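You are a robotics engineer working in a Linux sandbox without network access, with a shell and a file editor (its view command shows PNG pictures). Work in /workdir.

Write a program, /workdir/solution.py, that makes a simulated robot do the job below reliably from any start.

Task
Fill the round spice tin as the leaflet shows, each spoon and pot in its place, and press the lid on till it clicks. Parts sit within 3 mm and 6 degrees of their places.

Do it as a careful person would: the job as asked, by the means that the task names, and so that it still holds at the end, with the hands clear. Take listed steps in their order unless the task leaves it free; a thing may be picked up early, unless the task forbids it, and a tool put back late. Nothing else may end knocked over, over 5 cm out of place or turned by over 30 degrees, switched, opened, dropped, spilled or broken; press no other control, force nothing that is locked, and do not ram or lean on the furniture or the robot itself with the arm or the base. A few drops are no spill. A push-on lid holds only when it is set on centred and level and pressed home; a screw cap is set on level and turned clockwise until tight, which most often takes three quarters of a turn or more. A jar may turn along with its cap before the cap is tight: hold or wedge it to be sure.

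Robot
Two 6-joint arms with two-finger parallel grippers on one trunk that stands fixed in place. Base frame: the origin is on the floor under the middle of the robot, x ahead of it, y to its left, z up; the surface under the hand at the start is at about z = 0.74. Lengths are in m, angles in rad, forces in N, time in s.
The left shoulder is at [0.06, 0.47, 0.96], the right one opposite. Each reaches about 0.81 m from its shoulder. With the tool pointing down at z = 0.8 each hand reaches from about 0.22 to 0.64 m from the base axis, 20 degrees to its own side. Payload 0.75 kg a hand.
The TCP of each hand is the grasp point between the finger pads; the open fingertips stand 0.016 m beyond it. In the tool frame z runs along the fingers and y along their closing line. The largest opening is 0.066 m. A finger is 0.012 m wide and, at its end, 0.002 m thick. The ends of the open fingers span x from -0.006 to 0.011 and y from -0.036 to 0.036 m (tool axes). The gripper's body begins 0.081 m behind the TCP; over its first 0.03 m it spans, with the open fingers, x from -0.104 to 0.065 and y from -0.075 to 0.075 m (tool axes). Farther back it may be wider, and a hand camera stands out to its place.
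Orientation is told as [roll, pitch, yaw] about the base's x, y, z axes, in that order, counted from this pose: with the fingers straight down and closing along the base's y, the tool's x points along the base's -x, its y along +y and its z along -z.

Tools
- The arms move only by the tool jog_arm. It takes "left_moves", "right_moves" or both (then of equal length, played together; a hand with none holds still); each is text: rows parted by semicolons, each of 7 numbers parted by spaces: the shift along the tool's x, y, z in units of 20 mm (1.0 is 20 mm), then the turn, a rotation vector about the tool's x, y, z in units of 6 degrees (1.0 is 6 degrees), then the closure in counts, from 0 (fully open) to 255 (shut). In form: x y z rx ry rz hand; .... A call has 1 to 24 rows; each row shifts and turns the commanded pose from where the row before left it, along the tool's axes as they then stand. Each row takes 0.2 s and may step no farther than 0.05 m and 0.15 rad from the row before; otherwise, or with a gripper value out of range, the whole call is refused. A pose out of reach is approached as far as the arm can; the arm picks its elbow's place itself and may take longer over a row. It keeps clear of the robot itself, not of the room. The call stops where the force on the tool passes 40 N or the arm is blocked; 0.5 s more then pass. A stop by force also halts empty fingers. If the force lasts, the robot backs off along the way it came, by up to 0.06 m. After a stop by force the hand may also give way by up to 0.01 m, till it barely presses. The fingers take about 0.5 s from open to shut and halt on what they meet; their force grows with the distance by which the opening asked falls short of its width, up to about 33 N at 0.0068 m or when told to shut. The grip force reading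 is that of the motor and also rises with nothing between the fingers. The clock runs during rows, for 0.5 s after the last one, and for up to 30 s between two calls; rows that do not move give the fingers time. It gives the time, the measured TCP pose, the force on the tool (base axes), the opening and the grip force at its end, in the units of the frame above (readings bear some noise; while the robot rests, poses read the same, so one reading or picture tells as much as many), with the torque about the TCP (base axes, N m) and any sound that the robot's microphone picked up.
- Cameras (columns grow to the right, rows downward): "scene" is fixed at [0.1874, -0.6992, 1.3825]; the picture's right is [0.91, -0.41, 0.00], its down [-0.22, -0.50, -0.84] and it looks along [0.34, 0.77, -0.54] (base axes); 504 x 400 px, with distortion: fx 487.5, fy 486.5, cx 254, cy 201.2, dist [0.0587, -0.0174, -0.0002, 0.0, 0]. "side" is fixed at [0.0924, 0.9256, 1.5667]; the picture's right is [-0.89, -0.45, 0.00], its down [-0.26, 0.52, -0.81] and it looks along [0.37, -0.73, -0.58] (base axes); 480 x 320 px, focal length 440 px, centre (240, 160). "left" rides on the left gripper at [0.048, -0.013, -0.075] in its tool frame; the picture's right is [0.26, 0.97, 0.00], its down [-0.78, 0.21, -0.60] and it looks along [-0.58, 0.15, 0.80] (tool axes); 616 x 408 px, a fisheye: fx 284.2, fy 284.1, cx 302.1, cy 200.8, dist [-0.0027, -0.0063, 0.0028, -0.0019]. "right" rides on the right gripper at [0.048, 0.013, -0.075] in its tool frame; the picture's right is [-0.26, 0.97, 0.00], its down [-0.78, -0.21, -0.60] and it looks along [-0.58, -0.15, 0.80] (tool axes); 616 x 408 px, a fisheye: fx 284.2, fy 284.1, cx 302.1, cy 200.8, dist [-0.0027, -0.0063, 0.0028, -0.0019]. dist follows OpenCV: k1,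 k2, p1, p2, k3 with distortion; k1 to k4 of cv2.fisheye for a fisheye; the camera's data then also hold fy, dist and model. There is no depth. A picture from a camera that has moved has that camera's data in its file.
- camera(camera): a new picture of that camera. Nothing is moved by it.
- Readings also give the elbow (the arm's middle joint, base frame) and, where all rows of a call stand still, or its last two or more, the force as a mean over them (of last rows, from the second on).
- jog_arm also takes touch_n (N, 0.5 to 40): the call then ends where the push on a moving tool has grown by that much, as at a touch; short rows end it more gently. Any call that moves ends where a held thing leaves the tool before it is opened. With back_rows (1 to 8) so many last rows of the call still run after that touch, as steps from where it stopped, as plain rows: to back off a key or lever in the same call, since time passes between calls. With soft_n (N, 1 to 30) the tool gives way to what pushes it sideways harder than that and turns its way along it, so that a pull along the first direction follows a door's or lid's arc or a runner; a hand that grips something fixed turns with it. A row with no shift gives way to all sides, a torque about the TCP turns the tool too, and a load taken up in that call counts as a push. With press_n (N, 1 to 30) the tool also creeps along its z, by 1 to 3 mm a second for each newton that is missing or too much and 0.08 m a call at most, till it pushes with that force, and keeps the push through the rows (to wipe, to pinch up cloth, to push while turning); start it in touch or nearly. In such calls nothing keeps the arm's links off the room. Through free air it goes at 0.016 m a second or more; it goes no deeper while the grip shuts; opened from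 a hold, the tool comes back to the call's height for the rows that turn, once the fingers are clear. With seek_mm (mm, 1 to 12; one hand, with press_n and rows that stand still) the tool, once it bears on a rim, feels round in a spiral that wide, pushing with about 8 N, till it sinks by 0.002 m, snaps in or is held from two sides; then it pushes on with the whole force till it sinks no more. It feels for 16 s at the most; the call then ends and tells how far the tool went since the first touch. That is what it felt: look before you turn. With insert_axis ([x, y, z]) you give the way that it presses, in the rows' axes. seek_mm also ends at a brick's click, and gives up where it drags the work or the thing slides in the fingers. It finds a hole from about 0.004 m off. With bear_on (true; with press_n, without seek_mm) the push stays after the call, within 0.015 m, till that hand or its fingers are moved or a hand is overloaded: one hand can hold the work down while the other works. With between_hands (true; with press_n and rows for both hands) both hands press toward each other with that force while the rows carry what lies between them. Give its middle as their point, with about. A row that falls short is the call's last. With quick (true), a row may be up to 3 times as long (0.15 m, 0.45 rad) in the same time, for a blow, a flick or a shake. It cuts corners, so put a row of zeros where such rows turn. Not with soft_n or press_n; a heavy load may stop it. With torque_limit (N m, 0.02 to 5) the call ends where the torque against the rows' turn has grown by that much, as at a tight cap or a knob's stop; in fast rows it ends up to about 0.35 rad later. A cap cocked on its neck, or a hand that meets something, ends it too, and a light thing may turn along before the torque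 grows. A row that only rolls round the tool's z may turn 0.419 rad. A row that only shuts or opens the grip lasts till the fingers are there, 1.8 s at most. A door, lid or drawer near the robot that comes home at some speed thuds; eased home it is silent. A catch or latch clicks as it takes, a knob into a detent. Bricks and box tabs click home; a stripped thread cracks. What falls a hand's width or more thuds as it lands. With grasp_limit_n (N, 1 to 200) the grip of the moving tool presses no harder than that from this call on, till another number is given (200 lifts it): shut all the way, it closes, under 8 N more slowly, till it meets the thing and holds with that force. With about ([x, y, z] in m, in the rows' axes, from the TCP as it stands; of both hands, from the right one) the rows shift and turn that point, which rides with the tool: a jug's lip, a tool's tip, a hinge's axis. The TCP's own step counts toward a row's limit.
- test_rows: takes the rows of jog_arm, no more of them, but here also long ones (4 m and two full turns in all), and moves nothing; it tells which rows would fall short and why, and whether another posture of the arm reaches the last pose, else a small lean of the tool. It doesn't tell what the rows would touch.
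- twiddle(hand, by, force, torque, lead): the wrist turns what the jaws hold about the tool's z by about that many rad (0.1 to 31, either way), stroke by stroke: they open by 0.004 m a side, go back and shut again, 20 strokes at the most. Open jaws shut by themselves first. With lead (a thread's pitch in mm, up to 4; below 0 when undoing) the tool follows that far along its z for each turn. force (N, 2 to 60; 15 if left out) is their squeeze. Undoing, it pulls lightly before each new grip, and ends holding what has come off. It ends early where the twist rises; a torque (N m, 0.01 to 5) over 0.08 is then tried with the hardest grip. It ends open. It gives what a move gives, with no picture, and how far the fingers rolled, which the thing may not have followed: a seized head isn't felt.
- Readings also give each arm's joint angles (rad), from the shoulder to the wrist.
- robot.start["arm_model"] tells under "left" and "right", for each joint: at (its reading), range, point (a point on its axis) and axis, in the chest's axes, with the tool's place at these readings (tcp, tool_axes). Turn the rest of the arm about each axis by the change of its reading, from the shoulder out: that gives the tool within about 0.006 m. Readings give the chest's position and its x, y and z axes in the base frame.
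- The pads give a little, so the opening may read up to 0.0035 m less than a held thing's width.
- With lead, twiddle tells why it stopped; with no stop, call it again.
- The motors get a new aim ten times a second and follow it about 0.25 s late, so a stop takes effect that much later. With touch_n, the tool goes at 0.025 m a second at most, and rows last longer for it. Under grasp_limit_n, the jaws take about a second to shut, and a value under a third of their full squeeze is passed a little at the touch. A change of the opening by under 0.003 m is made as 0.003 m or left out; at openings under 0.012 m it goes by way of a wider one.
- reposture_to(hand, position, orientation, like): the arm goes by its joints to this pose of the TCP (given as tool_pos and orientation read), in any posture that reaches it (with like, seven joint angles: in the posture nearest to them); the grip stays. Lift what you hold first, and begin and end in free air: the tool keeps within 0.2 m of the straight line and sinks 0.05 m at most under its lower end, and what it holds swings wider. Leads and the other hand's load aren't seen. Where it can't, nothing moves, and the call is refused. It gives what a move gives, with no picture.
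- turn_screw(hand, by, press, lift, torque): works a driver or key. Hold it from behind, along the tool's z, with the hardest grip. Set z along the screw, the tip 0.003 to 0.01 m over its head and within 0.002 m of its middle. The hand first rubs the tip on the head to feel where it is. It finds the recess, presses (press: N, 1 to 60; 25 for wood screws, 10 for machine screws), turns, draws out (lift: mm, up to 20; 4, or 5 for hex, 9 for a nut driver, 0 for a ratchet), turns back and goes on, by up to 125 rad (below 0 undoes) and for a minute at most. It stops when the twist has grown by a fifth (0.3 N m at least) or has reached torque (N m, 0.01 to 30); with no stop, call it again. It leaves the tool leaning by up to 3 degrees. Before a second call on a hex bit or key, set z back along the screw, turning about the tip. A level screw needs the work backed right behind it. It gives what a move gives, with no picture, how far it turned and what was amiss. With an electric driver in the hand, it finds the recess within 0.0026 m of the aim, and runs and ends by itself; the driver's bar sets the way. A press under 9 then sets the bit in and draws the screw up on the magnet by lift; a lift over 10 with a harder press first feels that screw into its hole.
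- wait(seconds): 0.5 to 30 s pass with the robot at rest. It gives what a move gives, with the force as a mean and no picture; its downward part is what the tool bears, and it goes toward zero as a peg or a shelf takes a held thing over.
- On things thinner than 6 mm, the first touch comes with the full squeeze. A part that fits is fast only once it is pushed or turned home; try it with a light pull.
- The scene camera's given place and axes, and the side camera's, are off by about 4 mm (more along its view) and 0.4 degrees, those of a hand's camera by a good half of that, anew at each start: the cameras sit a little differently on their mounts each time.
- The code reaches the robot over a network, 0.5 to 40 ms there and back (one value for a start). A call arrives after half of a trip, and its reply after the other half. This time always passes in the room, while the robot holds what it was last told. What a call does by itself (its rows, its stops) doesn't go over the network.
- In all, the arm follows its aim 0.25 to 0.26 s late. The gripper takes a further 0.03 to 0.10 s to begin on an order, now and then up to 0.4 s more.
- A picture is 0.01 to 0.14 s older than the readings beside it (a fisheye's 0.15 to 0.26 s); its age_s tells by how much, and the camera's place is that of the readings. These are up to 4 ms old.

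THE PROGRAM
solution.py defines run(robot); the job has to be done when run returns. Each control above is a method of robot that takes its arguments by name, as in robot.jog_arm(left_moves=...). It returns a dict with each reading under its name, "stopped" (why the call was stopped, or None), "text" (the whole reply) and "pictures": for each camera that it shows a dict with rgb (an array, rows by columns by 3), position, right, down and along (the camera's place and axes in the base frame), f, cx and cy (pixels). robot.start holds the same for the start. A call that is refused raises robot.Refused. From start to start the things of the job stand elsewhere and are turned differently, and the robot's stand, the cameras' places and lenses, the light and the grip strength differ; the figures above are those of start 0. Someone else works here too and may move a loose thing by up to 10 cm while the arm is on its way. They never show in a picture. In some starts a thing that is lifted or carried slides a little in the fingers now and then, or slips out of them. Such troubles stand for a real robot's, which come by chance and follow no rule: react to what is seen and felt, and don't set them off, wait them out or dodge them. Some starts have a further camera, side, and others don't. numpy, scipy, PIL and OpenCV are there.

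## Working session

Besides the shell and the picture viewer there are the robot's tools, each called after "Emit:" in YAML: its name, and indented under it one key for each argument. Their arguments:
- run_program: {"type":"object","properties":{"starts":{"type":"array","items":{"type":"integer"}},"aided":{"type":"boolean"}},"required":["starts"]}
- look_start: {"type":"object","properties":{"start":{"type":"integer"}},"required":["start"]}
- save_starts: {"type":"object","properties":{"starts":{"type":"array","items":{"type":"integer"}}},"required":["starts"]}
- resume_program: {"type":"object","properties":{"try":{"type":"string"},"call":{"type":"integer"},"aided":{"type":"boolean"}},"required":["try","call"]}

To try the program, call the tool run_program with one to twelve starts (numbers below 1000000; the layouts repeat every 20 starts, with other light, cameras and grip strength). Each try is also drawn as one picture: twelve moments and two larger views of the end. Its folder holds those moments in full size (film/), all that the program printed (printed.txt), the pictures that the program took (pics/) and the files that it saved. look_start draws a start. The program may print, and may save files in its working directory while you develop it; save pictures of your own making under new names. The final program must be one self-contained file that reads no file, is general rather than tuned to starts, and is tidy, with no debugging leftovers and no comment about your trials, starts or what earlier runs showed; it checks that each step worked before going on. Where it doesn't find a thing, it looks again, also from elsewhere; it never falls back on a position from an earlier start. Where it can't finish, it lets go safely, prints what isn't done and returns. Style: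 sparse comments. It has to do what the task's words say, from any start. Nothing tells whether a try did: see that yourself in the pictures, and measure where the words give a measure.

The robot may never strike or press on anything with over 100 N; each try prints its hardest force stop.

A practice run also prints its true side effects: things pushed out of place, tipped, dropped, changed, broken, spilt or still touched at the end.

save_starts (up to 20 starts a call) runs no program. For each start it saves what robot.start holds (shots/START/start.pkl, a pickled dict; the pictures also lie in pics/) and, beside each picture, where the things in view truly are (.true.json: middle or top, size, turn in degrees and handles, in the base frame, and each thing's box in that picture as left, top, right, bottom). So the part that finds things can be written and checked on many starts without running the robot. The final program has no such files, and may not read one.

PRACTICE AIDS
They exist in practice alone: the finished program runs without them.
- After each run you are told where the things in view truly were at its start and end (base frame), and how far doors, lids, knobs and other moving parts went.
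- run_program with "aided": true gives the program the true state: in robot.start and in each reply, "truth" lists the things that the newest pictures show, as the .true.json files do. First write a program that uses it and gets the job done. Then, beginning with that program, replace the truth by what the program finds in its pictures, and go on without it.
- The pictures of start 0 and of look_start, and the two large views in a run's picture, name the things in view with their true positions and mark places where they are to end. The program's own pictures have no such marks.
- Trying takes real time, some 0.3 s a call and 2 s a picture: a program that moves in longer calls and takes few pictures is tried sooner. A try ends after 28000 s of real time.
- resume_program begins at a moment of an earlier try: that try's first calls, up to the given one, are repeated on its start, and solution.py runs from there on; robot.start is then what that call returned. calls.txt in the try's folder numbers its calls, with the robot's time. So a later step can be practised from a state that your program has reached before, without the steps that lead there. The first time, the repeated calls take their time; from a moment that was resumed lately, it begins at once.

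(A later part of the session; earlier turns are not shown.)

```bash
cd /workdir; cat src/g_job.py
```

```text
# ---------------------------------------------------------------- the job

FREE_HEIGHT, CLEAR_HEIGHT, HOVER = TABLE + 0.21, TABLE + 0.085, 0.045
# Calibration views: azimuth from the shoulder's bearing, tilt, distance, bearing in the picture (degrees, m).
SIGHTS = [(0, 0, 0.21, 18), (0, 30, 0.2, 18), (45, 28, 0.22, 15), (75, 0, 0.24, 26), (0, -15, 0.22, 20), (0, 10, 0.33, 28),
          (-75, 0, 0.24, 26), (-45, 28, 0.22, 15), (0, 42, 0.22, 15), (-30, 8, 0.27, 33), (30, 8, 0.27, 33),
          (35, 50, 0.21, 8), (-35, 50, 0.21, 8)]
# Spots that a survey looks at, for the left hand and mirrored for the right.
SURVEY = [(0.34, 0.13), (0.36, -0.04), (0.52, -0.02), (0.5, 0.13), (0.67, 0.11)]
# Where a thing is offered to its place, one try after the other: ahead of the fingers and to their left.
ENTRY_OFFSETS = np.array([(0, 0), (0, 0), (-2, 0), (2, 0), (-0.5, 1.8), (-0.5, -1.8), (-3.5, 0), (3.5, 0)]) * 1e-3


def parking(arm):
    side = np.sign(arm.shoulder[1])
    return hand_pose([0.33, 0.33 * side, TABLE + 0.3], -0.5 * side)


class Job:
    """load is the thing in the working hand, held its pose in that tool's frame, source the hand's pose where it was taken."""

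    def __init__(self, robot):
        self.robot = robot
        self.left, self.right = self.arms = [Arm(robot, name) for name in ("left", "right")]
        self.things = leaflet()
        self.lid = self.things[-1]
        self.tin, self.rest, self.ground, self.shunned, self.surveys = None, [], [], [], 0
        self.working = self.watching = None
        self.load = self.held = self.source = None

    # moving

    def travel(self, arm, T):
        way = [arm.raised(U, FREE_HEIGHT) for U in (arm.pose, T) if U[2, 3] < FREE_HEIGHT - 0.02]
        arm.swing(*way, T)

    def park(self, arm):
        self.travel(arm, parking(arm))
        self.working = None

    def go(self, arm, T):
        if self.working not in (None, arm):
            self.park(self.working)
        self.working = arm
        self.travel(arm, T)

    def watch(self, point):
        """Brings the idle hand's camera to bear on the point, if it can."""
        idle = self.left if self.working is self.right else self.right
        T = best_watch(idle, self.working, self.tin, point)
        if T is not None:
            self.watching = idle
            idle.swing(T)

    def end_watch(self):
        if self.watching:
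            self.watching.swing(parking(self.watching))
            self.watching = None

    def look_at(self, arm, point, distance=0.27, aside=0.0, tilt=0.0):
        """A view of the point, or None."""
        T = arm.viewpoint(point, aside, tilt, distance)
        if T is None:
            return None
        self.go(arm, T)
        return arm.look()

    # seeing

    def search_tin(self):
        for x, y in ((0.42, -0.1), (0.35, -0.24), (0.42, 0.05), (0.58, -0.15)):
            point = np.array([x, y, TABLE])
            view = self.look_at(self.right, point, 0.33)
            fit = view and find_tin(view, point)
            if fit:
                return upright(np.r_[fit.pose[:2, 3], TABLE], yaw_of(fit.pose))
        raise Trouble("the tin was not found")

    def sights(self, arm, tin):
        """Views of the empty tin from all round, each with its fit."""
        middle, views = tin[:3, 3] + RING_HEIGHT * UP, []
        for azimuth, tilt, distance, bearing in SIGHTS:
            T = arm.viewpoint(middle, rad(azimuth), rad(tilt), distance, rad(bearing))
            if T is not None:
                arm.swing(T) if views else self.go(arm, T)
                views.append(arm.look())
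        if len(views) < 4:
            raise Trouble("the tin is out of the %s hand's sight" % arm.name)
        arm.mount, sights = fit_mount(views), []
        for view in views:
            view.mount = arm.mount
            fit = find_tin(view, middle, 0.16)
            note('cal', h=arm.name, v=view, T=fit and fit.pose, w=fit and fit.weight, share=fit and fit.share)
            if fit:
                fit.pose = turned_like(fit.pose, tin)
                sights.append((arm, view, fit))
        if len(sights) < 4:
            raise Trouble("the %s hand had too few views of the tin" % arm.name)
        arm.white = np.median([floor_colour(view, fit.pose) for _, view, fit in sights], 0)
        return sights

    def calibrate(self):
        """Learns each arm's reading errors from views of the empty tin, which must stand still meanwhile."""
        tin = self.search_tin()
        sights = self.sights(self.right, tin) + self.sights(self.left, tin)
        _, first_view, first = sights[0]
        self.go(self.right, first_view.tool)
        last = find_tin(self.right.look(), tin[:3, 3], 0.16)
        note('msg', text='tin again %s' % (last and (1e3 * (last.pose - first.pose)[:3, 3]).round(1)))
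        if not last or norm((last.pose - first.pose)[:2, 3]) > 0.005:
            raise Trouble("the tin was moved")
        tin, misses = fit_errors(self.arms, sights, tin)
        tints = np.nanmedian([socket_tints(view, fit.pose) for _, view, fit in sights], 0)
        self.tin = sixth_turn(tin, np.minimum(tints, np.roll(tints, -1)).argmax())
        self.ground += list(circle(self.tin[:3, 3], TIN_RADIUS, 16)[0])
        note('calib', tin=self.tin, misses=misses, tints=tints, errors=[a.errors for a in self.arms])

    def survey(self):
        """Finds everything that is not yet in its place, each time from a little elsewhere."""
        views, offset = [], 0.025 * (self.surveys > 0) * heading(2.4 * self.surveys) + (TABLE + 0.04) * UP
        self.surveys += 1
        for arm in sorted(self.arms, key=lambda arm: arm is not self.working):
            views += [self.look_at(arm, offset + [x, y * np.sign(arm.shoulder[1]), 0]) for x, y in SURVEY]
        views = [view for view in views if view]
        note('survey', views=views)
        self.locate(views)

    def locate(self, views):
        """First as things standing on the table; what had gone missing is also sought in any other pose."""
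        loose = [thing for thing in self.things if not self.placed(thing)]
        missing = [thing for thing in loose if thing.pose is None and thing.round]
        for kind in (Spoon, Pot, Lid):
            things = [thing for thing in loose if isinstance(thing, kind)]
            if things:
                apart = TIN_RADIUS + 0.8 * max(solid[2] for solid in kind.solids)
                spots = [(score, T) for score, T in spots_of(things[0], views, 21) if norm((T - self.tin)[:2, 3]) > apart]
                for thing, pose in zip(things, kind.assign(things, spots, views)):
                    thing.pose, thing.seated, thing.relayed = pose, False, False
        feet = [spoon.pose[:3, 3] * [1, 1, 0] + TABLE * UP for spoon in loose if not spoon.round and spoon.pose is not None]
        if len(feet) == 2 and norm(feet[0] - feet[1]) < 0.08:
            self.rest = feet
        for thing in loose:
            if self.surveys > 1 and (thing.pose is None or thing in missing):
                thing.pose = thing.search([self.screened(view, thing) for view in views], self.tin)
            if thing.pose is not None:
                self.ground += list(circle(apply(thing.pose, thing.middle), thing.solids[0][2] + 0.005, 16)[0])
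        note('found', poses={t.name + str(i): t.pose for i, t in enumerate(self.things)})

    @property
    def filled(self):
        return [pot.ring for pot in self.things if isinstance(pot, Pot) and pot.seated]

    def filled_outline(self, eye):
        """The edges of the tin and of the pots in it."""
        edges = tin_outline(eye, self.filled) + socket_outline(eye)
        for pot in self.things:
            if pot.seated and isinstance(pot, Pot):
                T = inv(self.tin) @ pot.pose
                edges += [(apply(T, points), along @ T[:3, :3].T, response) for points, along, response in pot.outline(T)(eye)[:2]]
        return edges

    def screened(self, view, but=None):
        """The view, told what stands in the way."""
        if self.load:
            self.load.pose = self.working.pose @ self.held
        view.screens = [thing.screen for thing in self.things if thing.pose is not None and thing is not but]
        return view

    def fit_tin(self, view):
        """Two fits: of all that is seen of the tin and its pots, and from there of the tin's own edges."""
        whole = Fit([self.screened(view)], self.filled_outline, self.tin, [0.003, 0.003, 0.002, 0.01, 0.01, 0.02], (8, 5, 3, 2, 2))
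        own = Fit([view], lambda eye: tin_outline(eye, self.filled), whole.pose, [0.0003] * 3 + [0.002] * 3, (2,))
        note('tin', v=view, T=own.pose, share=own.share, count=own.count, whole=whole.count, ws=whole.share)
        return whole, own

    def see_tin(self, view):
        """The tin as this view has it."""
        whole, own = self.fit_tin(view)
        if whole.seen < 30:
            return self.tin
        if whole.share < 0.3 and (own.share < 0.4 or own.count < 10):
            raise Trouble("the tin is not where it was")
        self.note_tin(own.pose)
        return own.pose

    def note_tin(self, T):
        """The tin stands here, and what is in it has gone along."""
        T = upright(np.r_[T[:2, 3], TABLE], yaw_of(T))
        for thing in self.things:
            if thing.pose is not None and thing is not self.load and norm((thing.pose - self.tin)[:2, 3]) < TIN_RADIUS:
                thing.pose = T @ inv(self.tin) @ thing.pose
        self.tin = T

    def refind_tin(self, arm):
        last = self.tin
        for offset in (0, *0.13 * heading(arm.bearing(last[:3, 3]) + rad([90, -90, 180])), *0.07 * heading(rad([0, 120, 240]))):
            view, fits = self.look_at(arm, last[:3, 3] + offset, 0.3), []
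            for T in [last] + tin_spots(view, last[:3, 3], 0.26, yaw_of(last), self.filled) if view else []:
                self.note_tin(T)
                fits.append(self.fit_tin(view))
            fits = [(whole.count, own.pose) for whole, own in fits if max(whole.share, own.share) > 0.42 and whole.count > 100]
            if fits:
                self.note_tin(max(fits, key=lambda fit: fit[0])[1])
                self.ground += list(circle(self.tin[:3, 3], TIN_RADIUS, 16)[0])
                return
        self.note_tin(last)
        raise Trouble("the tin was not found")

    def sight_of_tin(self, arm, T):
        """T steepened and drawn back until the camera has half of the tin in view."""
        ahead = heading(azimuth_of(T))
        steep = hand_pose(T[:3, 3], azimuth_of(T), min(tilt_of(T), rad(38)))
        to_tin = self.tin[:3, 3] + RING_HEIGHT * UP - (steep @ arm.mount)[:3, 3]
        back = max(-to_tin[2] * np.tan(tilt_of(steep)) - to_tin @ ahead, 0)
        return max((shifted(steep, -d * ahead) for d in back + np.array([0, -0.02, 0.02, -0.04, 0.04, 0.07])),
                   key=lambda U: min(arm.slack(U), 0.03))

    def aligned(self, views, thing):
        """The tin's pose in the first view. The other views are made to agree with it, and all are screened for the thing."""
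        tins = [self.see_tin(view) for view in views]
        for view, tin in zip(views, tins):
            self.screened(view, thing).tool = tins[0] @ inv(tin) @ view.tool
        self.note_tin(tins[0])
        return tins[0]

    def see_loose(self, views, thing):
        """Updates the pose of a thing that is to be picked up."""
        fit = thing.fit([self.screened(view, thing) for view in views], thing.pose)
        if not fit:
            thing.pose = None
            raise Trouble("the %s is not where it was" % thing.name)
        thing.pose = fit.pose

    def see_seated(self, views, thing):
        """Updates the pose of a thing in its place, and whether it sits well. Returns whether it was seen."""
        tin = self.aligned(views, thing)
        fit = thing.fit(views, upright((tin @ thing.place)[:3, 3], yaw_of(thing.pose)), seated=True)
        if fit:
            thing.pose = fit.pose
        thing.seated = bool(fit) and thing.sits(tin)
        return bool(fit)

    def see_held(self, free=True):
        """Updates how the load lies in the hand. Returns the tin's pose."""
        views = [arm.look() for arm in (self.working, self.watching) if arm]
        self.check_grip()
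        tin = self.aligned(views, self.load)
        fit = self.load.fit_held(views, views[0].tool @ self.held, free)
        if fit:
            self.held = inv(views[0].tool) @ fit.pose
        elif free:
            name = self.load.name
            if self.load.round:
                self.set_down(self.source)
            raise Trouble("the %s was not seen in the hand" % name)
        return tin

    def inspect(self, things):
        """Sees from three sides whether these things sit in their places."""
        point = np.mean([apply(self.tin @ thing.place, thing.grip_point) for thing in things], 0)
        arm = min(self.arms, key=lambda arm: norm(point - arm.shoulder))
        views = [self.look_at(arm, point, 0.165 + 0.005 * len(things), aside, rad(10)) for aside in rad([-60, 60, 0])]
        views = [view for view in reversed(views) if view]
        if not views:
            raise Trouble("the tin is out of reach")
        for thing in things:
            if not self.see_seated(views, thing):
                thing.pose = None
                raise Trouble("the %s is not in its place" % thing.name)

    # handling

    def placed(self, thing):
        return thing.pose is not None and thing is not self.load and norm((self.tin @ thing.place - thing.pose)[:3, 3]) < 0.008

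    def scene(self, *but):
        return Scene(self.tin, [thing for thing in self.things if thing not in but], self.rest, self.ground, self.shunned)

    def holds(self):
        """Whether the load is still in the hand; if not, its place is unknown."""
        if self.load and self.working.opening < self.load.thickness - 0.007:
            self.load.pose, self.load = None, None
        return self.load is not None

    def check_grip(self):
        name = self.load.name
        if not self.holds():
            raise Trouble("the %s has slipped out" % name)

    def close_on(self, thing, plan, see, force=200, height=0.003):
        """Grips the thing, whose pose see(views, thing) keeps up to date."""
        def aim(rise):
            return frame(apply(thing.pose, plan.point) + rise * UP, plan.start[:3, :3]) @ frame(-plan.pad)

        arm = plan.arm
        arm.closure = closure_for(plan.width + GAPE)
        self.shunned.append(plan.start)
        self.go(arm, aim(HOVER))
        above = arm.look()
        see([above], thing)
        arm.settle(aim(0.035), plan.pad, within=0.001, height=0.004, turn=rad(2))
        arm.slide(apply(thing.pose, plan.point)[2] - apply(arm.pose, plan.pad)[2], plan.pad, 0.06)
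        see([arm.look()] + [above] * (not thing.round), thing)
        arm.settle(aim(0), plan.pad, within=0.001, height=height, turn=rad(4))
        if not thing.round and not stands(thing.pose):
            arm.slide(-0.003, plan.pad, learn=False)
        arm.grip(0, rows=5 if force > 8 else 12, grasp_limit_n=force)
        thing.seated = False
        held = inv(arm.pose) @ thing.gripped(arm.pose, arm.opening)
        note('gripped', name=thing.name, opening=arm.opening, held=held)
        if not thing.thickness - 0.007 < arm.opening < plan.width + 0.005:
            raise Trouble("the %s was not gripped" % thing.name)
        self.shunned.pop()
        self.load, self.source = thing, arm.pose
        self.held = shifted(held, [0, -apply(held, plan.point)[1], 0])

    def let_go(self):
        """Opens and rises."""
        arm, thing = self.working, self.load
        thing.pose = arm.pose @ self.held
        arm.grip(max(thing.release, arm.opening + 0.008), rows=4)
        self.load = None
        arm.slide(0.035, thing.pad, 0.06)

    def draw_rest(self, other):
        """Where the other spoon is hard to reach, draws their rest a little nearer by the spoon in the hand."""
        arm, apart = self.working, (self.load.pose - other.pose)[:3, 3] * [1, 1, 0]
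        plan = best_grip(self.arms, self.scene(self.load, other), other, self.tin @ other.place)
        if norm(apart) < 0.08 and (not plan or plan.merit < -8.5):
            arm.slide(0.005, self.held[:3, 3])
            arm.move(shifted(arm.pose, 0.03 * unit(apart)), speed=0.03)
            self.source, other.pose = shifted(self.source, 0.03 * unit(apart)), shifted(other.pose, 0.03 * unit(apart))
            self.rest = [post + 0.03 * unit(apart) for post in self.rest]
            note('msg', text='drew the rest')

    def put(self):
        """Takes the load to its place, lets go and sees whether it sits."""
        arm, thing = self.working, self.load
        place = thing.place @ upright(np.zeros(3), best_turn(arm, self.scene(thing), thing, self.held, self.tin @ thing.place))
        usual = self.tin @ place @ inv(self.held)

        def aim(height, offset=(0, 0)):
            return hand_for(arm, self.held, shifted(tin @ place, rot(azimuth_of(usual) * UP) @ [*offset, height]), usual)

        def height():
            return (arm.pose @ self.held)[2, 3] - (tin @ place)[2, 3]

        def slide_to(level, speed=0.04, learn=True):
            arm.slide(level - height(), self.held[:3, 3], speed, learn)

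        arm.slide(0.025, self.held[:3, 3], 0.06)
        over = arm.raised(usual, CLEAR_HEIGHT + thing.grip_height + 0.025 * (thing is self.lid))
        arm.swing(*carry_path(arm, arm.pose, self.sight_of_tin(arm, over), over[2, 3]))
        tin = self.see_held() if thing.round else self.see_tin(arm.look())
        arm.swing(arm.raised(aim(0), over[2, 3]))
        arm.move(aim(thing.entry + 0.02, (0.003, 0)), speed=0.08)
        if not thing.round:
            self.watch(apply(tin @ place, thing.entry * UP))
        for offset in ENTRY_OFFSETS:
            tin = self.see_held()
            arm.settle(aim(thing.entry + 0.018, offset), self.held[:3, 3], within=0.001, height=0.004, turn=rad(1.5))
            slide_to(thing.entry + 0.006)
            arm.settle(aim(thing.entry + 0.006, offset), self.held[:3, 3], within=0.0006, height=0.003, turn=rad(5))
            slide_to(max(thing.entry - 0.01, thing.drop), 0.025, False)
            tin = self.see_held(free=False)
            mouth = apply(inv(tin @ place) @ arm.pose @ self.held, (thing.entry - height()) * UP)
            note('down', name=thing.name, miss=np.r_[mouth[:2], height()], lean=lean_of(arm.pose @ self.held))
            if height() < thing.entry - 0.006 and norm(mouth[:2]) < (0.0035 if thing.round else 0.006):
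                break
            slide_to(thing.entry + 0.02, learn=False)
        else:
            self.shunned.append(usual)
            if thing.round:
                self.set_down(self.source)
            raise Trouble("the %s did not go in" % thing.name)
        if height() > thing.drop + 0.002:
            slide_to(thing.drop, 0.025, False)
        self.end_watch()
        self.let_go()
        if isinstance(thing, Pot):
            self.see_seated([arm.look()], thing)
        if not thing.seated:
            self.inspect([thing])

    def stand_up(self, plan, foot):
        """Turns the hand about the foot of the spoon in it till that stands upright."""
        arm = plan.arm
        stem = unit(apply(arm.pose @ self.held, plan.point) - foot)
        note('msg', text='stem %s' % (deg(stem[:2]).round(1),))
        goal = frame(foot, rot(np.cross(stem, UP))) @ frame(-foot) @ arm.pose
        arm.settle(goal, apply(inv(arm.pose), foot), within=0.0012, height=0.002, turn=rad(1.8))

    def square_up(self, spoon):
        """Turns a spoon in its socket by pinching its bowl, and rights it."""
        yaw = yaw_of(spoon.pose) + np.clip(wrap(yaw_of(self.tin) - yaw_of(spoon.pose)), -rad(40), rad(40))
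        plan = best_pinch(self.arms, self.scene(spoon), spoon, upright((self.tin @ spoon.place)[:3, 3], yaw))
        if not plan:
            raise Trouble("no grip was found to turn the spoon")
        self.close_on(spoon, plan, self.see_seated, force=5, height=0.0015)
        self.stand_up(plan, (self.tin @ spoon.place)[:3, 3])
        self.let_go()
        self.inspect([spoon])

    def take_spoon(self, spoon, plan):
        """Turns the spoon to face the fingers first and holds it upright, since a canted one carries its rest along."""
        foot = None
        if abs(spoon.spin(azimuth_of(plan.start) - yaw_of(spoon.pose))) > rad(15):
            self.close_on(spoon, plan, self.see_loose, force=5)
            foot = apply(spoon.pose, plan.point) - plan.point
            self.let_go()
        self.close_on(spoon, plan, self.see_loose)
        if foot is not None:
            self.stand_up(plan, foot)
        for other in self.things:
            if not other.round and other is not spoon and other.pose is not None and stands(other.pose) and not self.placed(other):
                self.draw_rest(other)

    def relay(self, thing, plan):
        """Moves a thing to where it is easier to put in its place from."""
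        self.close_on(thing, plan, self.see_loose)
        self.set_down(plan.end)
        self.shunned.append(plan.end)
        if thing.round:
            thing.pose = thing.laid_flat(thing.pose)
        else:
            self.survey()
        thing.relayed = True

    def fetch(self, thing, hemmed=()):
        """Picks the thing up, or brings it nearer to that. If it is hemmed in, the nearest pot goes first."""
        if thing.pose is None:
            raise Trouble("the %s was not found" % thing.name)
        scene, pot, fallen = self.scene(thing), isinstance(thing, Pot), not stands(thing.pose)
        plan = None if pot and fallen else best_grip(self.arms, scene, thing, self.tin @ thing.place)
        awkward = not plan or (pot or fallen) and plan.merit < (-4.5 if pot else -12) and not thing.relayed
        detour = (best_relay if pot else best_prop)(self.arms, scene, thing) if awkward and thing is not self.lid else None
        if detour:
            self.relay(thing, detour)
        elif not plan:
            hemmed += (thing,)
            apart = {other: norm(apply(other.pose, other.middle) - apply(hemmed[0].pose, hemmed[0].middle)) for other in self.things
                     if isinstance(other, Pot) and other.pose is not None and not other.seated and other not in hemmed}
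            if min(apart.values(), default=1) > 0.16:
                raise Trouble("no grip was found for the %s" % hemmed[0].name)
            self.fetch(min(apart, key=apart.get), hemmed)
        elif thing.round or fallen:
            self.close_on(thing, plan, self.see_loose)
        else:
            self.take_spoon(thing, plan)

    def press_lid(self):
        """Presses the knob with the shut fingertips till the lid snaps home."""
        def aim(arm, height):
            top = apply(self.lid.pose, (KNOB_HEIGHT + height) * UP)
            return hand_pose(top, arm.bearing(top)) @ frame(-FINGERTIP)

        arm = max(self.arms, key=lambda arm: min(arm.slack(aim(arm, 0)), 0.15) + 0.01 * (arm is self.working))
        arm.closure = closure_for(MAX_OPENING)
        self.go(arm, aim(arm, 0.04))
        self.lid.seated = False
        if not self.see_seated([arm.look()], self.lid):
            raise Trouble("the lid is not where it was")
        arm.grip(0, rows=4)
        arm.settle(aim(arm, 0.025), FINGERTIP, within=0.0015, height=0.005, turn=rad(3))
        arm.slide(aim(arm, 0.005)[2, 3] - arm.pose[2, 3], FINGERTIP)
        arm.press(lambda: self.snapped)
        arm.press(lambda: False, arm.reply[arm.name + "_force"][2] + 3)
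        arm.send([arm.joints_of(shifted(arm.read, 0.035 * UP))] * 2)
        self.lid.seated = self.snapped

    def set_down(self, T):
        """Carries the load to where the hand has this pose, and lets go."""
        arm, foot = self.working, self.held[:3, 3]
        height = max(arm.pose[2, 3], CLEAR_HEIGHT + 0.04)
        arm.slide(min(height - arm.pose[2, 3], 0.025), foot, 0.06)
        arm.swing(*carry_path(arm, arm.pose, T, height))
        arm.move(shifted(T, 0.035 * UP), speed=0.08)
        arm.settle(shifted(T, 0.03 * UP), foot, within=0.0015, height=0.004, turn=rad(3))
        arm.slide(T[2, 3] + 0.001 - arm.pose[2, 3], foot, learn=False)
        self.check_grip()
        self.let_go()

    def come_clear(self):
        """Takes the hands up from whatever they are at."""
        self.end_watch()
        arm = self.working
        if arm:
            arm.take(self.robot.wait(seconds=1.5))
            if not self.holds() and arm.closure == closure_for(0) and arm.opening > 0.002:
                arm.grip(arm.opening + 0.012, rows=4)
            if arm.pose[2, 3] < CLEAR_HEIGHT + 0.02:
                arm.slide(0.04, np.zeros(3), learn=False)

    def recover(self, give_up_load):
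        self.come_clear()
        if self.holds() and give_up_load:
            self.set_down(self.source)
        if not self.load:
            for arm in self.arms:
                arm.closure = closure_for(MAX_OPENING)
        if self.tin is not None:
            self.refind_tin(self.working if self.load else self.right)
            if not self.load:
                self.survey()

    # the whole

    @property
    def snapped(self):
        return any(word in arm.sounds for arm in self.arms for word in ("snap", "click"))

    def pending(self):
        """The first thing of the leaflet that still needs work; a spoon that stays askew in its socket is left so."""
        return next((thing for thing in self.things
                     if not thing.seated and (thing.round or thing.tries < 14 or not self.placed(thing))), None)

    def covered(self):
        return self.lid.pose is None or norm((self.lid.pose - self.tin)[:2, 3]) < 1.9 * TIN_RADIUS

    def advance(self):
        """The next step of the leaflet, or a correction."""
        if self.tin is None:
            self.calibrate()
            return self.survey()
        if self.pending() is self.lid and not self.load and not self.covered():
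            self.inspect(self.things[:-1])
        thing = self.load or self.pending()
        if thing is None:
            return self.press_lid()
        thing.tries += 1
        if not thing.round and self.placed(thing):
            self.square_up(thing)
        elif not self.load:
            self.fetch(thing)
        if self.load:
            self.put()
        note('say', text=thing.name[:2] + '-+'[int(thing.seated)])

    def work(self):
        for arm in self.arms:
            self.park(arm)
        troubles, in_a_row = 0, 0
        for _ in range(90):
            if self.snapped or troubles > 30 or in_a_row > 6 or max(thing.tries for thing in self.things) > 16:
                break
            try:
                if in_a_row:
                    self.recover(in_a_row > 2)
                self.advance()
                in_a_row = 0
            except (Trouble, self.robot.Refused) as trouble:
                print("Trying again:", trouble)
                note('msg', text=str(trouble))
                troubles, in_a_row = troubles + 1, in_a_row + 1

    def leave(self):
        """Lets go of any load where it was taken, and takes the hands away."""
        for step in (self.come_clear, lambda: self.holds() and self.set_down(self.source), lambda: self.working and self.park(self.working)):
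            try:
                step()
            except (Trouble, self.robot.Refused) as trouble:
                print("While leaving:", trouble)

    def report(self):
        undone = ["the %s is not in its place" % thing.name for thing in self.things if not thing.seated]
        undone += ["the lid is not pressed home"] * (not self.snapped)
        print("Not done: " + "; ".join(undone) if undone else "The tin is filled and its lid has clicked home.")
```

```bash
cd /workdir; cat src/f_plan.py src/y_run.py src/z_dev.py src/dev_head.py
```

```text
# ---------------------------------------------------------------- choosing a grip

# The hand takes the thing across this width at pose start, with the tool's point pad at the thing's point, and lets go at pose end.
Plan = collections.namedtuple("Plan", "merit arm start end pad point width")
TURNS = np.array([hand_pose(np.zeros(3), azimuth, tilt) for azimuth in AZIMUTHS for tilt in LEANS])


@functools.lru_cache
def hand_points(opening):
    """The outside of fingers, rail, camera and body in the tool's frame."""
    fingers = [box(np.linspace(-0.0004 - 0.36 * d, 0.0097 + 0.16 * d, 3), side * (opening / 2 + np.array([0, 0.002 + 0.5 * d])), [0.0153 - d])
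               for d in (0, 0.005, 0.01, 0.015, 0.02, 0.028, 0.036, 0.046, 0.058, 0.07) for side in (1, -1)]
    across = np.linspace(-1, 1, 5)
    return np.vstack(fingers + [box([-0.022, 0.022], np.linspace(-0.075, 0.075, 9), [-0.07, -0.105]),
                                box([0.04, 0.065], 0.03 * across, [-0.072, -0.086, -0.1]),
                                box([-0.104, -0.08, -0.055], 0.045 * across, [-0.093, -0.125]),
                                box([-0.045, 0.045], 0.04 * across, [-0.12, -0.15, -0.18, -0.21])])


class Scene:
    """What the hand has to keep clear of. Beyond the ground that the job's things stand on, anything may stand.

    rest holds the two posts of the spoons' rest, if known. shunned are hand poses that have not worked out.
    """

    def __init__(self, tin, things, rest, ground, shunned=()):
        self.tin, self.shunned = tin, shunned
        self.solids = [(inv(tin), -1, TIN_RADIUS, TIN_HEIGHT + 0.003), (inv(tin), -1, TIN_RADIUS, FLOOR)]
        self.solids += [(inv(tin @ frame(ring)), RING_RADIUS - 0.001, RING_RADIUS + 0.001, RING_HEIGHT) for ring in RINGS]
        self.solids += [(inv(tin @ frame(socket)), -1, 0.008, SOCKET_HEIGHT) for socket in SOCKETS]
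        self.solids += [(frame(-post), -1, 0.011, REST_HEIGHT) for post in rest]
        self.solids += [(frame(-spot), -1, 0.022, REST_PLATE) for spot in (np.linspace(*rest, 4) if rest else [])]
        self.solids += [(inv(thing.pose @ frame([x, y, 0])), -1, radius, top)
                        for thing in things if thing.pose is not None for x, y, radius, top in thing.solids]
        self.backs = np.array([solid[0] for solid in self.solids])
        self.sizes = np.array([solid[1:] for solid in self.solids]).T[..., None]
        hull = cv2.convexHull(np.array(ground, np.float32)[:, :2].copy())[:, 0]
        self.normals = unit((np.roll(hull, -1, 0) - hull) @ [[0, -1], [1, 0]])
        self.bounds = (self.normals * hull).sum(1)

    def clearance(self, points, inside):
        """The tin is hollow only to a hand that works inside; its wall is thickened outward so that no finger straddles it."""
        p, (inner, outer, top) = self.backs[:, :3, :3] @ points.T + self.backs[:, :3, 3:], self.sizes.copy()
        if inside:
            inner[0], outer[0] = TIN_RADIUS - 0.002, TIN_RADIUS + 0.008
        r = np.hypot(p[:, 0], p[:, 1])
        return min(points[:, 2].min() - TABLE, np.max([r - outer, inner - r, p[:, 2] - top, -p[:, 2]], 0).min())

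    def room(self, spot):
        """The radius of the free circle about a spot of the table."""
        beyond = (self.normals @ spot[:2] - self.bounds).max()
        return min([0.02 - beyond] + [norm(apply(inv(back), top / 2 * UP)[:2] - spot[:2]) - outer for back, _, outer, top in self.solids])

    def trespass(self, points):
        outside = (points[:, :2] @ self.normals.T - self.bounds).max(1)
        return np.minimum(outside, TABLE + 0.16 - points[:, 2]).clip(0).max()

    def merit(self, arm, T, hand):
        slack = min(arm.slack(T), arm.slack(shifted(T, 0.035 * UP))) if abs(T[2, 1]) < 0.2 else 0
        if slack < 0.012:
            return -np.inf
        points, inside = apply(T, hand), norm((T - self.tin)[:2, 3]) < TIN_RADIUS
        clearance = self.clearance(points, inside)
        if clearance < -0.002:
            return -np.inf
        aside = abs(wrap(azimuth_of(T) - arm.bearing(T[:3, 3])))
        stretch = inside * max(arm.bend + 0.75 - arm.joints_for(T)[2], 0)
        failures = sum(np.exp(-norm(gap(T, U) / np.repeat([0.03, 0.5], 3)) ** 2) for U in self.shunned)
        return -(3 * np.exp(-clearance / 0.004) + 3.5 * np.exp(-slack / 0.04) + 8 * stretch + 4 * failures
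                 + self.trespass(points) / 0.03 + 0.05 * aside + 3 * max(aside - rad(110), 0))


def azimuth_of(T):
    return np.arctan2(-T[0, 1], T[1, 1])


def tilt_of(T):
    return np.arctan2(T[:3, 2] @ heading(azimuth_of(T)), -T[2, 2])


def carry_path(arm, start, end, height):
    """From over the start to over the end, in an arc about the shoulder."""
    ends = []
    for T in (arm.raised(start, height), arm.raised(end, height)):
        bearing = arm.bearing(T[:3, 3])
        ends.append([bearing, norm(T[:2, 3] - arm.shoulder[:2]), T[2, 3], wrap(azimuth_of(T) - bearing), tilt_of(T)])
    return [arm.raised(hand_pose(np.r_[arm.shoulder[:2], z] + reach * heading(bearing), bearing + aside, tilt), z)
            for bearing, reach, z, aside, tilt in np.linspace(*ends, 9)]


def passable(arm, path):
    return min(arm.slack(T) for T in path) > 0 and np.abs(np.diff([arm.joints_for(T) for T in path], axis=0)).max() < 0.7


def best_grip(arms, scene, thing, goal):
    """The arm and the grip that suit both the thing's place and the goal."""
    wide, narrow = hand_points(thing.width + GAPE), hand_points(thing.release)
    release, options = shifted(goal, thing.drop * UP), []
    for arm in arms:
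        for tilt in TILTS if stands(thing.pose) else rad(np.arange(-48, 76, 4)):
            grips = [(azimuth, thing.grip(azimuth, tilt)) for azimuth in AZIMUTHS]
            here = [(scene.merit(arm, thing.pose @ grip, wide) - thing.grip_cost(a, tilt), a - thing.spin(a), thing.pose @ grip) for a, grip in grips]
            here = [option for option in here if option[0] > -np.inf]
            there = [(scene.merit(arm, release @ grip, narrow), b, release @ grip) for b, grip in grips if here]
            options += [(first + second - thing.turn_cost(b - a), arm, start, end)
                        for first, a, start in here for second, b, end in there if second > -np.inf]
    for merit, arm, start, end in sorted(options, key=lambda option: -option[0])[:300]:
        if passable(arm, carry_path(arm, start, end, start[2, 3] + 0.08)):
            note('plan', name=thing.name, h=arm.name, merit=merit, start=start, end=end)
            return Plan(merit, arm, start, end, thing.pad, thing.grip_point, thing.width)
    return None


def free_spots(arms, scene):
    """Roomy spots of the table that both arms reach, with their merits."""
    spots = box(np.arange(0.27, 0.55, 0.01), np.arange(-0.2, 0.205, 0.01), [TABLE])
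    rooms = np.array([scene.room(spot) for spot in spots])
    merits = 30 * rooms.clip(0, 0.075) - 9 * np.max([norm(spots[:, :2] - arm.shoulder[:2], axis=1) for arm in arms], 0)
    chosen = []
    for k in np.argsort(-merits):
        if rooms[k] > 0.038 and all(norm(spots[k] - spot) > 0.045 for _, spot in chosen):
            chosen.append((merits[k], spots[k]))
    return chosen[:8]


def ease(scene, arm, T, width):
    return scene.merit(arm, T, hand_points(width + GAPE)) - 0.6 * tilt_of(T) ** 2


def loose_plans(arms, scene, thing):
    """The ways to take a thing however it lies, best first."""
    plans = (Plan(2 * ease(scene, arm, T, width), arm, T, None, thing.tip, point, width) for arm in arms for T, point, width in thing.loose_grips())
    return sorted((plan for plan in plans if plan.merit > -np.inf), key=lambda plan: -plan.merit)


def carries(scene, plan):
    return (ease(scene, plan.arm, plan.end, plan.width) > -np.inf
            and passable(plan.arm, carry_path(plan.arm, plan.start, plan.end, max(plan.start[2, 3], plan.end[2, 3]) + 0.08)))


def best_relay(arms, scene, pot):
    """A way to stand a pot on a free spot, or else to lay it there with its top toward where a hand can come from."""
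    starts, options = loose_plans(arms, scene, pot), []
    for worth, spot in free_spots(arms, scene):
        ends = {arm: np.array([ease(scene, arm, frame(spot + 0.03 * UP) @ T @ frame(-pot.tip), pot.width) for T in TURNS]) for arm in arms}
        after = np.max(list(ends.values()), 0).reshape(len(AZIMUTHS), -1)[:, np.searchsorted(LEANS, rad(-33))].clip(-15)
        for plan in starts:
            turned = (TURNS @ inv(plan.start) @ pot.pose)[:, :3, :3]
            lean = np.arccos(turned[:, 2, 2].clip(-1, 1))
            way = np.round(np.arctan2(turned[:, 1, 2], turned[:, 0, 2]) / AZIMUTHS[1]).astype(int)
            cost = np.select([lean < rad(30), np.abs(lean - rad(90)) < rad(20)], [10 * lean, 12 + 5 * np.abs(lean - rad(90)) - 2 * after[way]], np.inf)
            totals = worth + plan.merit + ends[plan.arm] - cost
            options += [(totals[k], plan, turned[k], spot) for k in np.argsort(-totals)[:6] if totals[k] > -np.inf]
    for total, plan, R, spot in sorted(options, key=lambda option: -option[0])[:1000]:
        laid = shifted(pot.resting(R, spot), 0.0015 * UP)
        plan = plan._replace(end=laid @ inv(pot.pose) @ plan.start)
        if scene.room(laid[:3, 3]) > 0.008 and carries(scene, plan):
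            note('plan', name='relay', h=plan.arm.name, merit=total, start=plan.start, end=plan.end)
            return plan
    return None


def best_prop(arms, scene, spoon):
    """A way to lay a spoon across the tin's middle ring, with its bowl raised toward where a hand can come from."""
    options = []
    for plan in loose_plans(arms, scene, spoon)[:20]:
        for R in (TURNS @ inv(plan.start) @ spoon.pose)[:, :3, :3]:
            way, amiss = np.arctan2(R[1, 2], R[0, 2]), abs(lean_of(R) - rad(73))
            if amiss < rad(26):
                neck = scene.tin[:3, 3] + RING_RADIUS * heading(way) + max(RING_HEIGHT + 0.004, FLOOR + 0.005 + 0.041 * R[2, 2]) * UP
                end = frame(neck - 0.041 * R[:, 2], R) @ inv(spoon.pose) @ plan.start
                merit = plan.merit + ease(scene, plan.arm, end, plan.width) - 6 * amiss
                if scene.clearance(np.array([neck + 0.016 * R[:, 2] + 0.005 * UP]), True) > 0.004:
                    options.append(plan._replace(merit=merit, end=end))
    plan = next((plan for plan in sorted(options, key=lambda plan: -plan.merit) if plan.merit > -np.inf and carries(scene, plan)), None)
    note('plan', name='prop', h=plan.arm.name, merit=plan.merit, start=plan.start, end=plan.end) if plan else 0
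    return plan


def best_pinch(arms, scene, spoon, goal):
    """A grip with the fingertips on a spoon's bowl, as low as the pots allow, that turns it like the goal."""
    hand, plans = hand_points(spoon.width + GAPE), []
    for arm, height, flip, tilt in itertools.product(arms, (0.05, 0.053, 0.056), (0, np.pi), TILTS[:10]):
        T = goal @ hand_pose(height * UP, flip, tilt) @ frame(-FINGERTIP)
        plans.append(Plan(scene.merit(arm, T, hand) - 6 * tilt - 250 * height, arm, T, T, FINGERTIP, height * UP, spoon.width))
    plan = max(plans, key=lambda plan: plan.merit)
    note('plan', name='square %.0f' % (1e3 * plan.point[2]), h=plan.arm.name, merit=plan.merit, start=plan.start, end=plan.start)
    return plan if plan.merit > -np.inf else None


def best_turn(arm, scene, thing, held, goal):
    """The held thing's turn about its axis, from the goal's, that suits the hand best."""
    hand, options = hand_points(thing.release), []
    for turn in AZIMUTHS:
        T = goal @ upright(thing.drop * UP, turn) @ inv(held)
        options.append((scene.merit(arm, T, hand) - thing.turn_cost(turn), turn, T))
    for merit, turn, T in sorted(options, key=lambda option: -option[0]):
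        if merit > -np.inf and passable(arm, carry_path(arm, arm.pose, T, T[2, 3] + 0.08)):
            note('msg', text='turn %.0f merit %.1f az %.0f' % (deg(turn), merit, deg(azimuth_of(T))))
            return turn
    raise Trouble("the %s's place is out of reach" % thing.name)


def hand_for(arm, held, goal, usual):
    """The hand's pose that has the held thing's foot at the goal, as upright as the reach allows."""
    turn = gap(usual, goal @ inv(held))[3:]
    for share in (1, 0.7, 0.4, 0):
        R = rot(share * turn) @ usual[:3, :3]
        T = frame(goal[:3, 3] - R @ held[:3, 3], R)
        if arm.slack(T) > min(0.05, arm.slack(usual) - 0.015):
            return T
    raise Trouble("the place is out of reach")


def arm_points(arm, q):
    elbow, wrist, _ = arm.links(q)
    return np.vstack([apply(arm.pose_at(q), hand_points(arm.opening)), np.linspace(elbow, wrist, 8)])


def best_watch(arm, other, tin, point):
    """A pose that shows a point in the tin across the other hand's line of sight, or None."""
    busy, options = arm_points(other, other.q), []
    for way, aside, reach in itertools.product(AZIMUTHS, rad([0, -40, 40, -80, 80]), (0.17, 0.2, 0.23)):
        eye = point + reach * (1.2 * UP - heading(way))
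        T = hand_pose(np.zeros(3), way + aside, np.arctan2(np.cos(aside), 1.2) - rad(10))
        T = shifted(T, eye - (T @ arm.mount)[:3, 3])
        across = abs(np.sin(way - azimuth_of(other.pose)))
        if (across > 0.5 and arm.slack(T) > 0.03 and norm(T[:2, 3]) > 0.27 and abs(wrap(way + aside - arm.bearing(eye))) < rad(115)
                and over_wall(apply(inv(tin), [point]), apply(inv(tin), eye))[0] and cdist(np.linspace(point, eye, 20), busy).min() > 0.018):
            options.append((across - 4 * reach - 0.1 * abs(aside), T))
    for _, T in sorted(options, key=lambda option: -option[0]):
        if all(cdist(arm_points(arm, q), busy).min() > 0.06 for q in np.linspace(arm.joints_for(T), arm.q, 6)):
            return T
    return None


def run(robot):
    job = Job(robot)
    try:
        job.work()
    except (Trouble, robot.Refused) as trouble:
        print("Stopped:", trouble)
    finally:
        job.leave()
        job.report()


_fi=Fit.__init__
def _init(s,views,outline,pose,*a,**k): s.views,s.guess=views,pose; _fi(s,views,outline,pose,*a,**k)
Fit.__init__=_init
import pickle as _pickle, time as _time
LOG=[]
def _p(v): return dict(v.__dict__,_view=1,soft=None,hues=None,free=None) if type(v).__name__=="View" else [_p(u) for u in v] if type(v) is list else v
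def note(tag,**kw):
    LOG.append(dict(tag=tag,**{k:_p(v) for k,v in kw.items()}))
    if tag=='say': print(kw['text'],end=' ')
class Spy:
    def __init__(s,r): s.r=r; s.start=r.start; s.Refused=r.Refused; s.n=0; s.t=0; note('start',r=dict(r.start))
    def __getattr__(s,k):
        f=getattr(s.r,k)
        def g(**kw):
            r=f(**kw); s.n+=1; s.t=r.get('time',s.t); note('call',name=k,kw=kw,r=dict(r),n=s.n); return r
        return g
def dump(): _pickle.dump(LOG,open('log.pkl','wb'))
```

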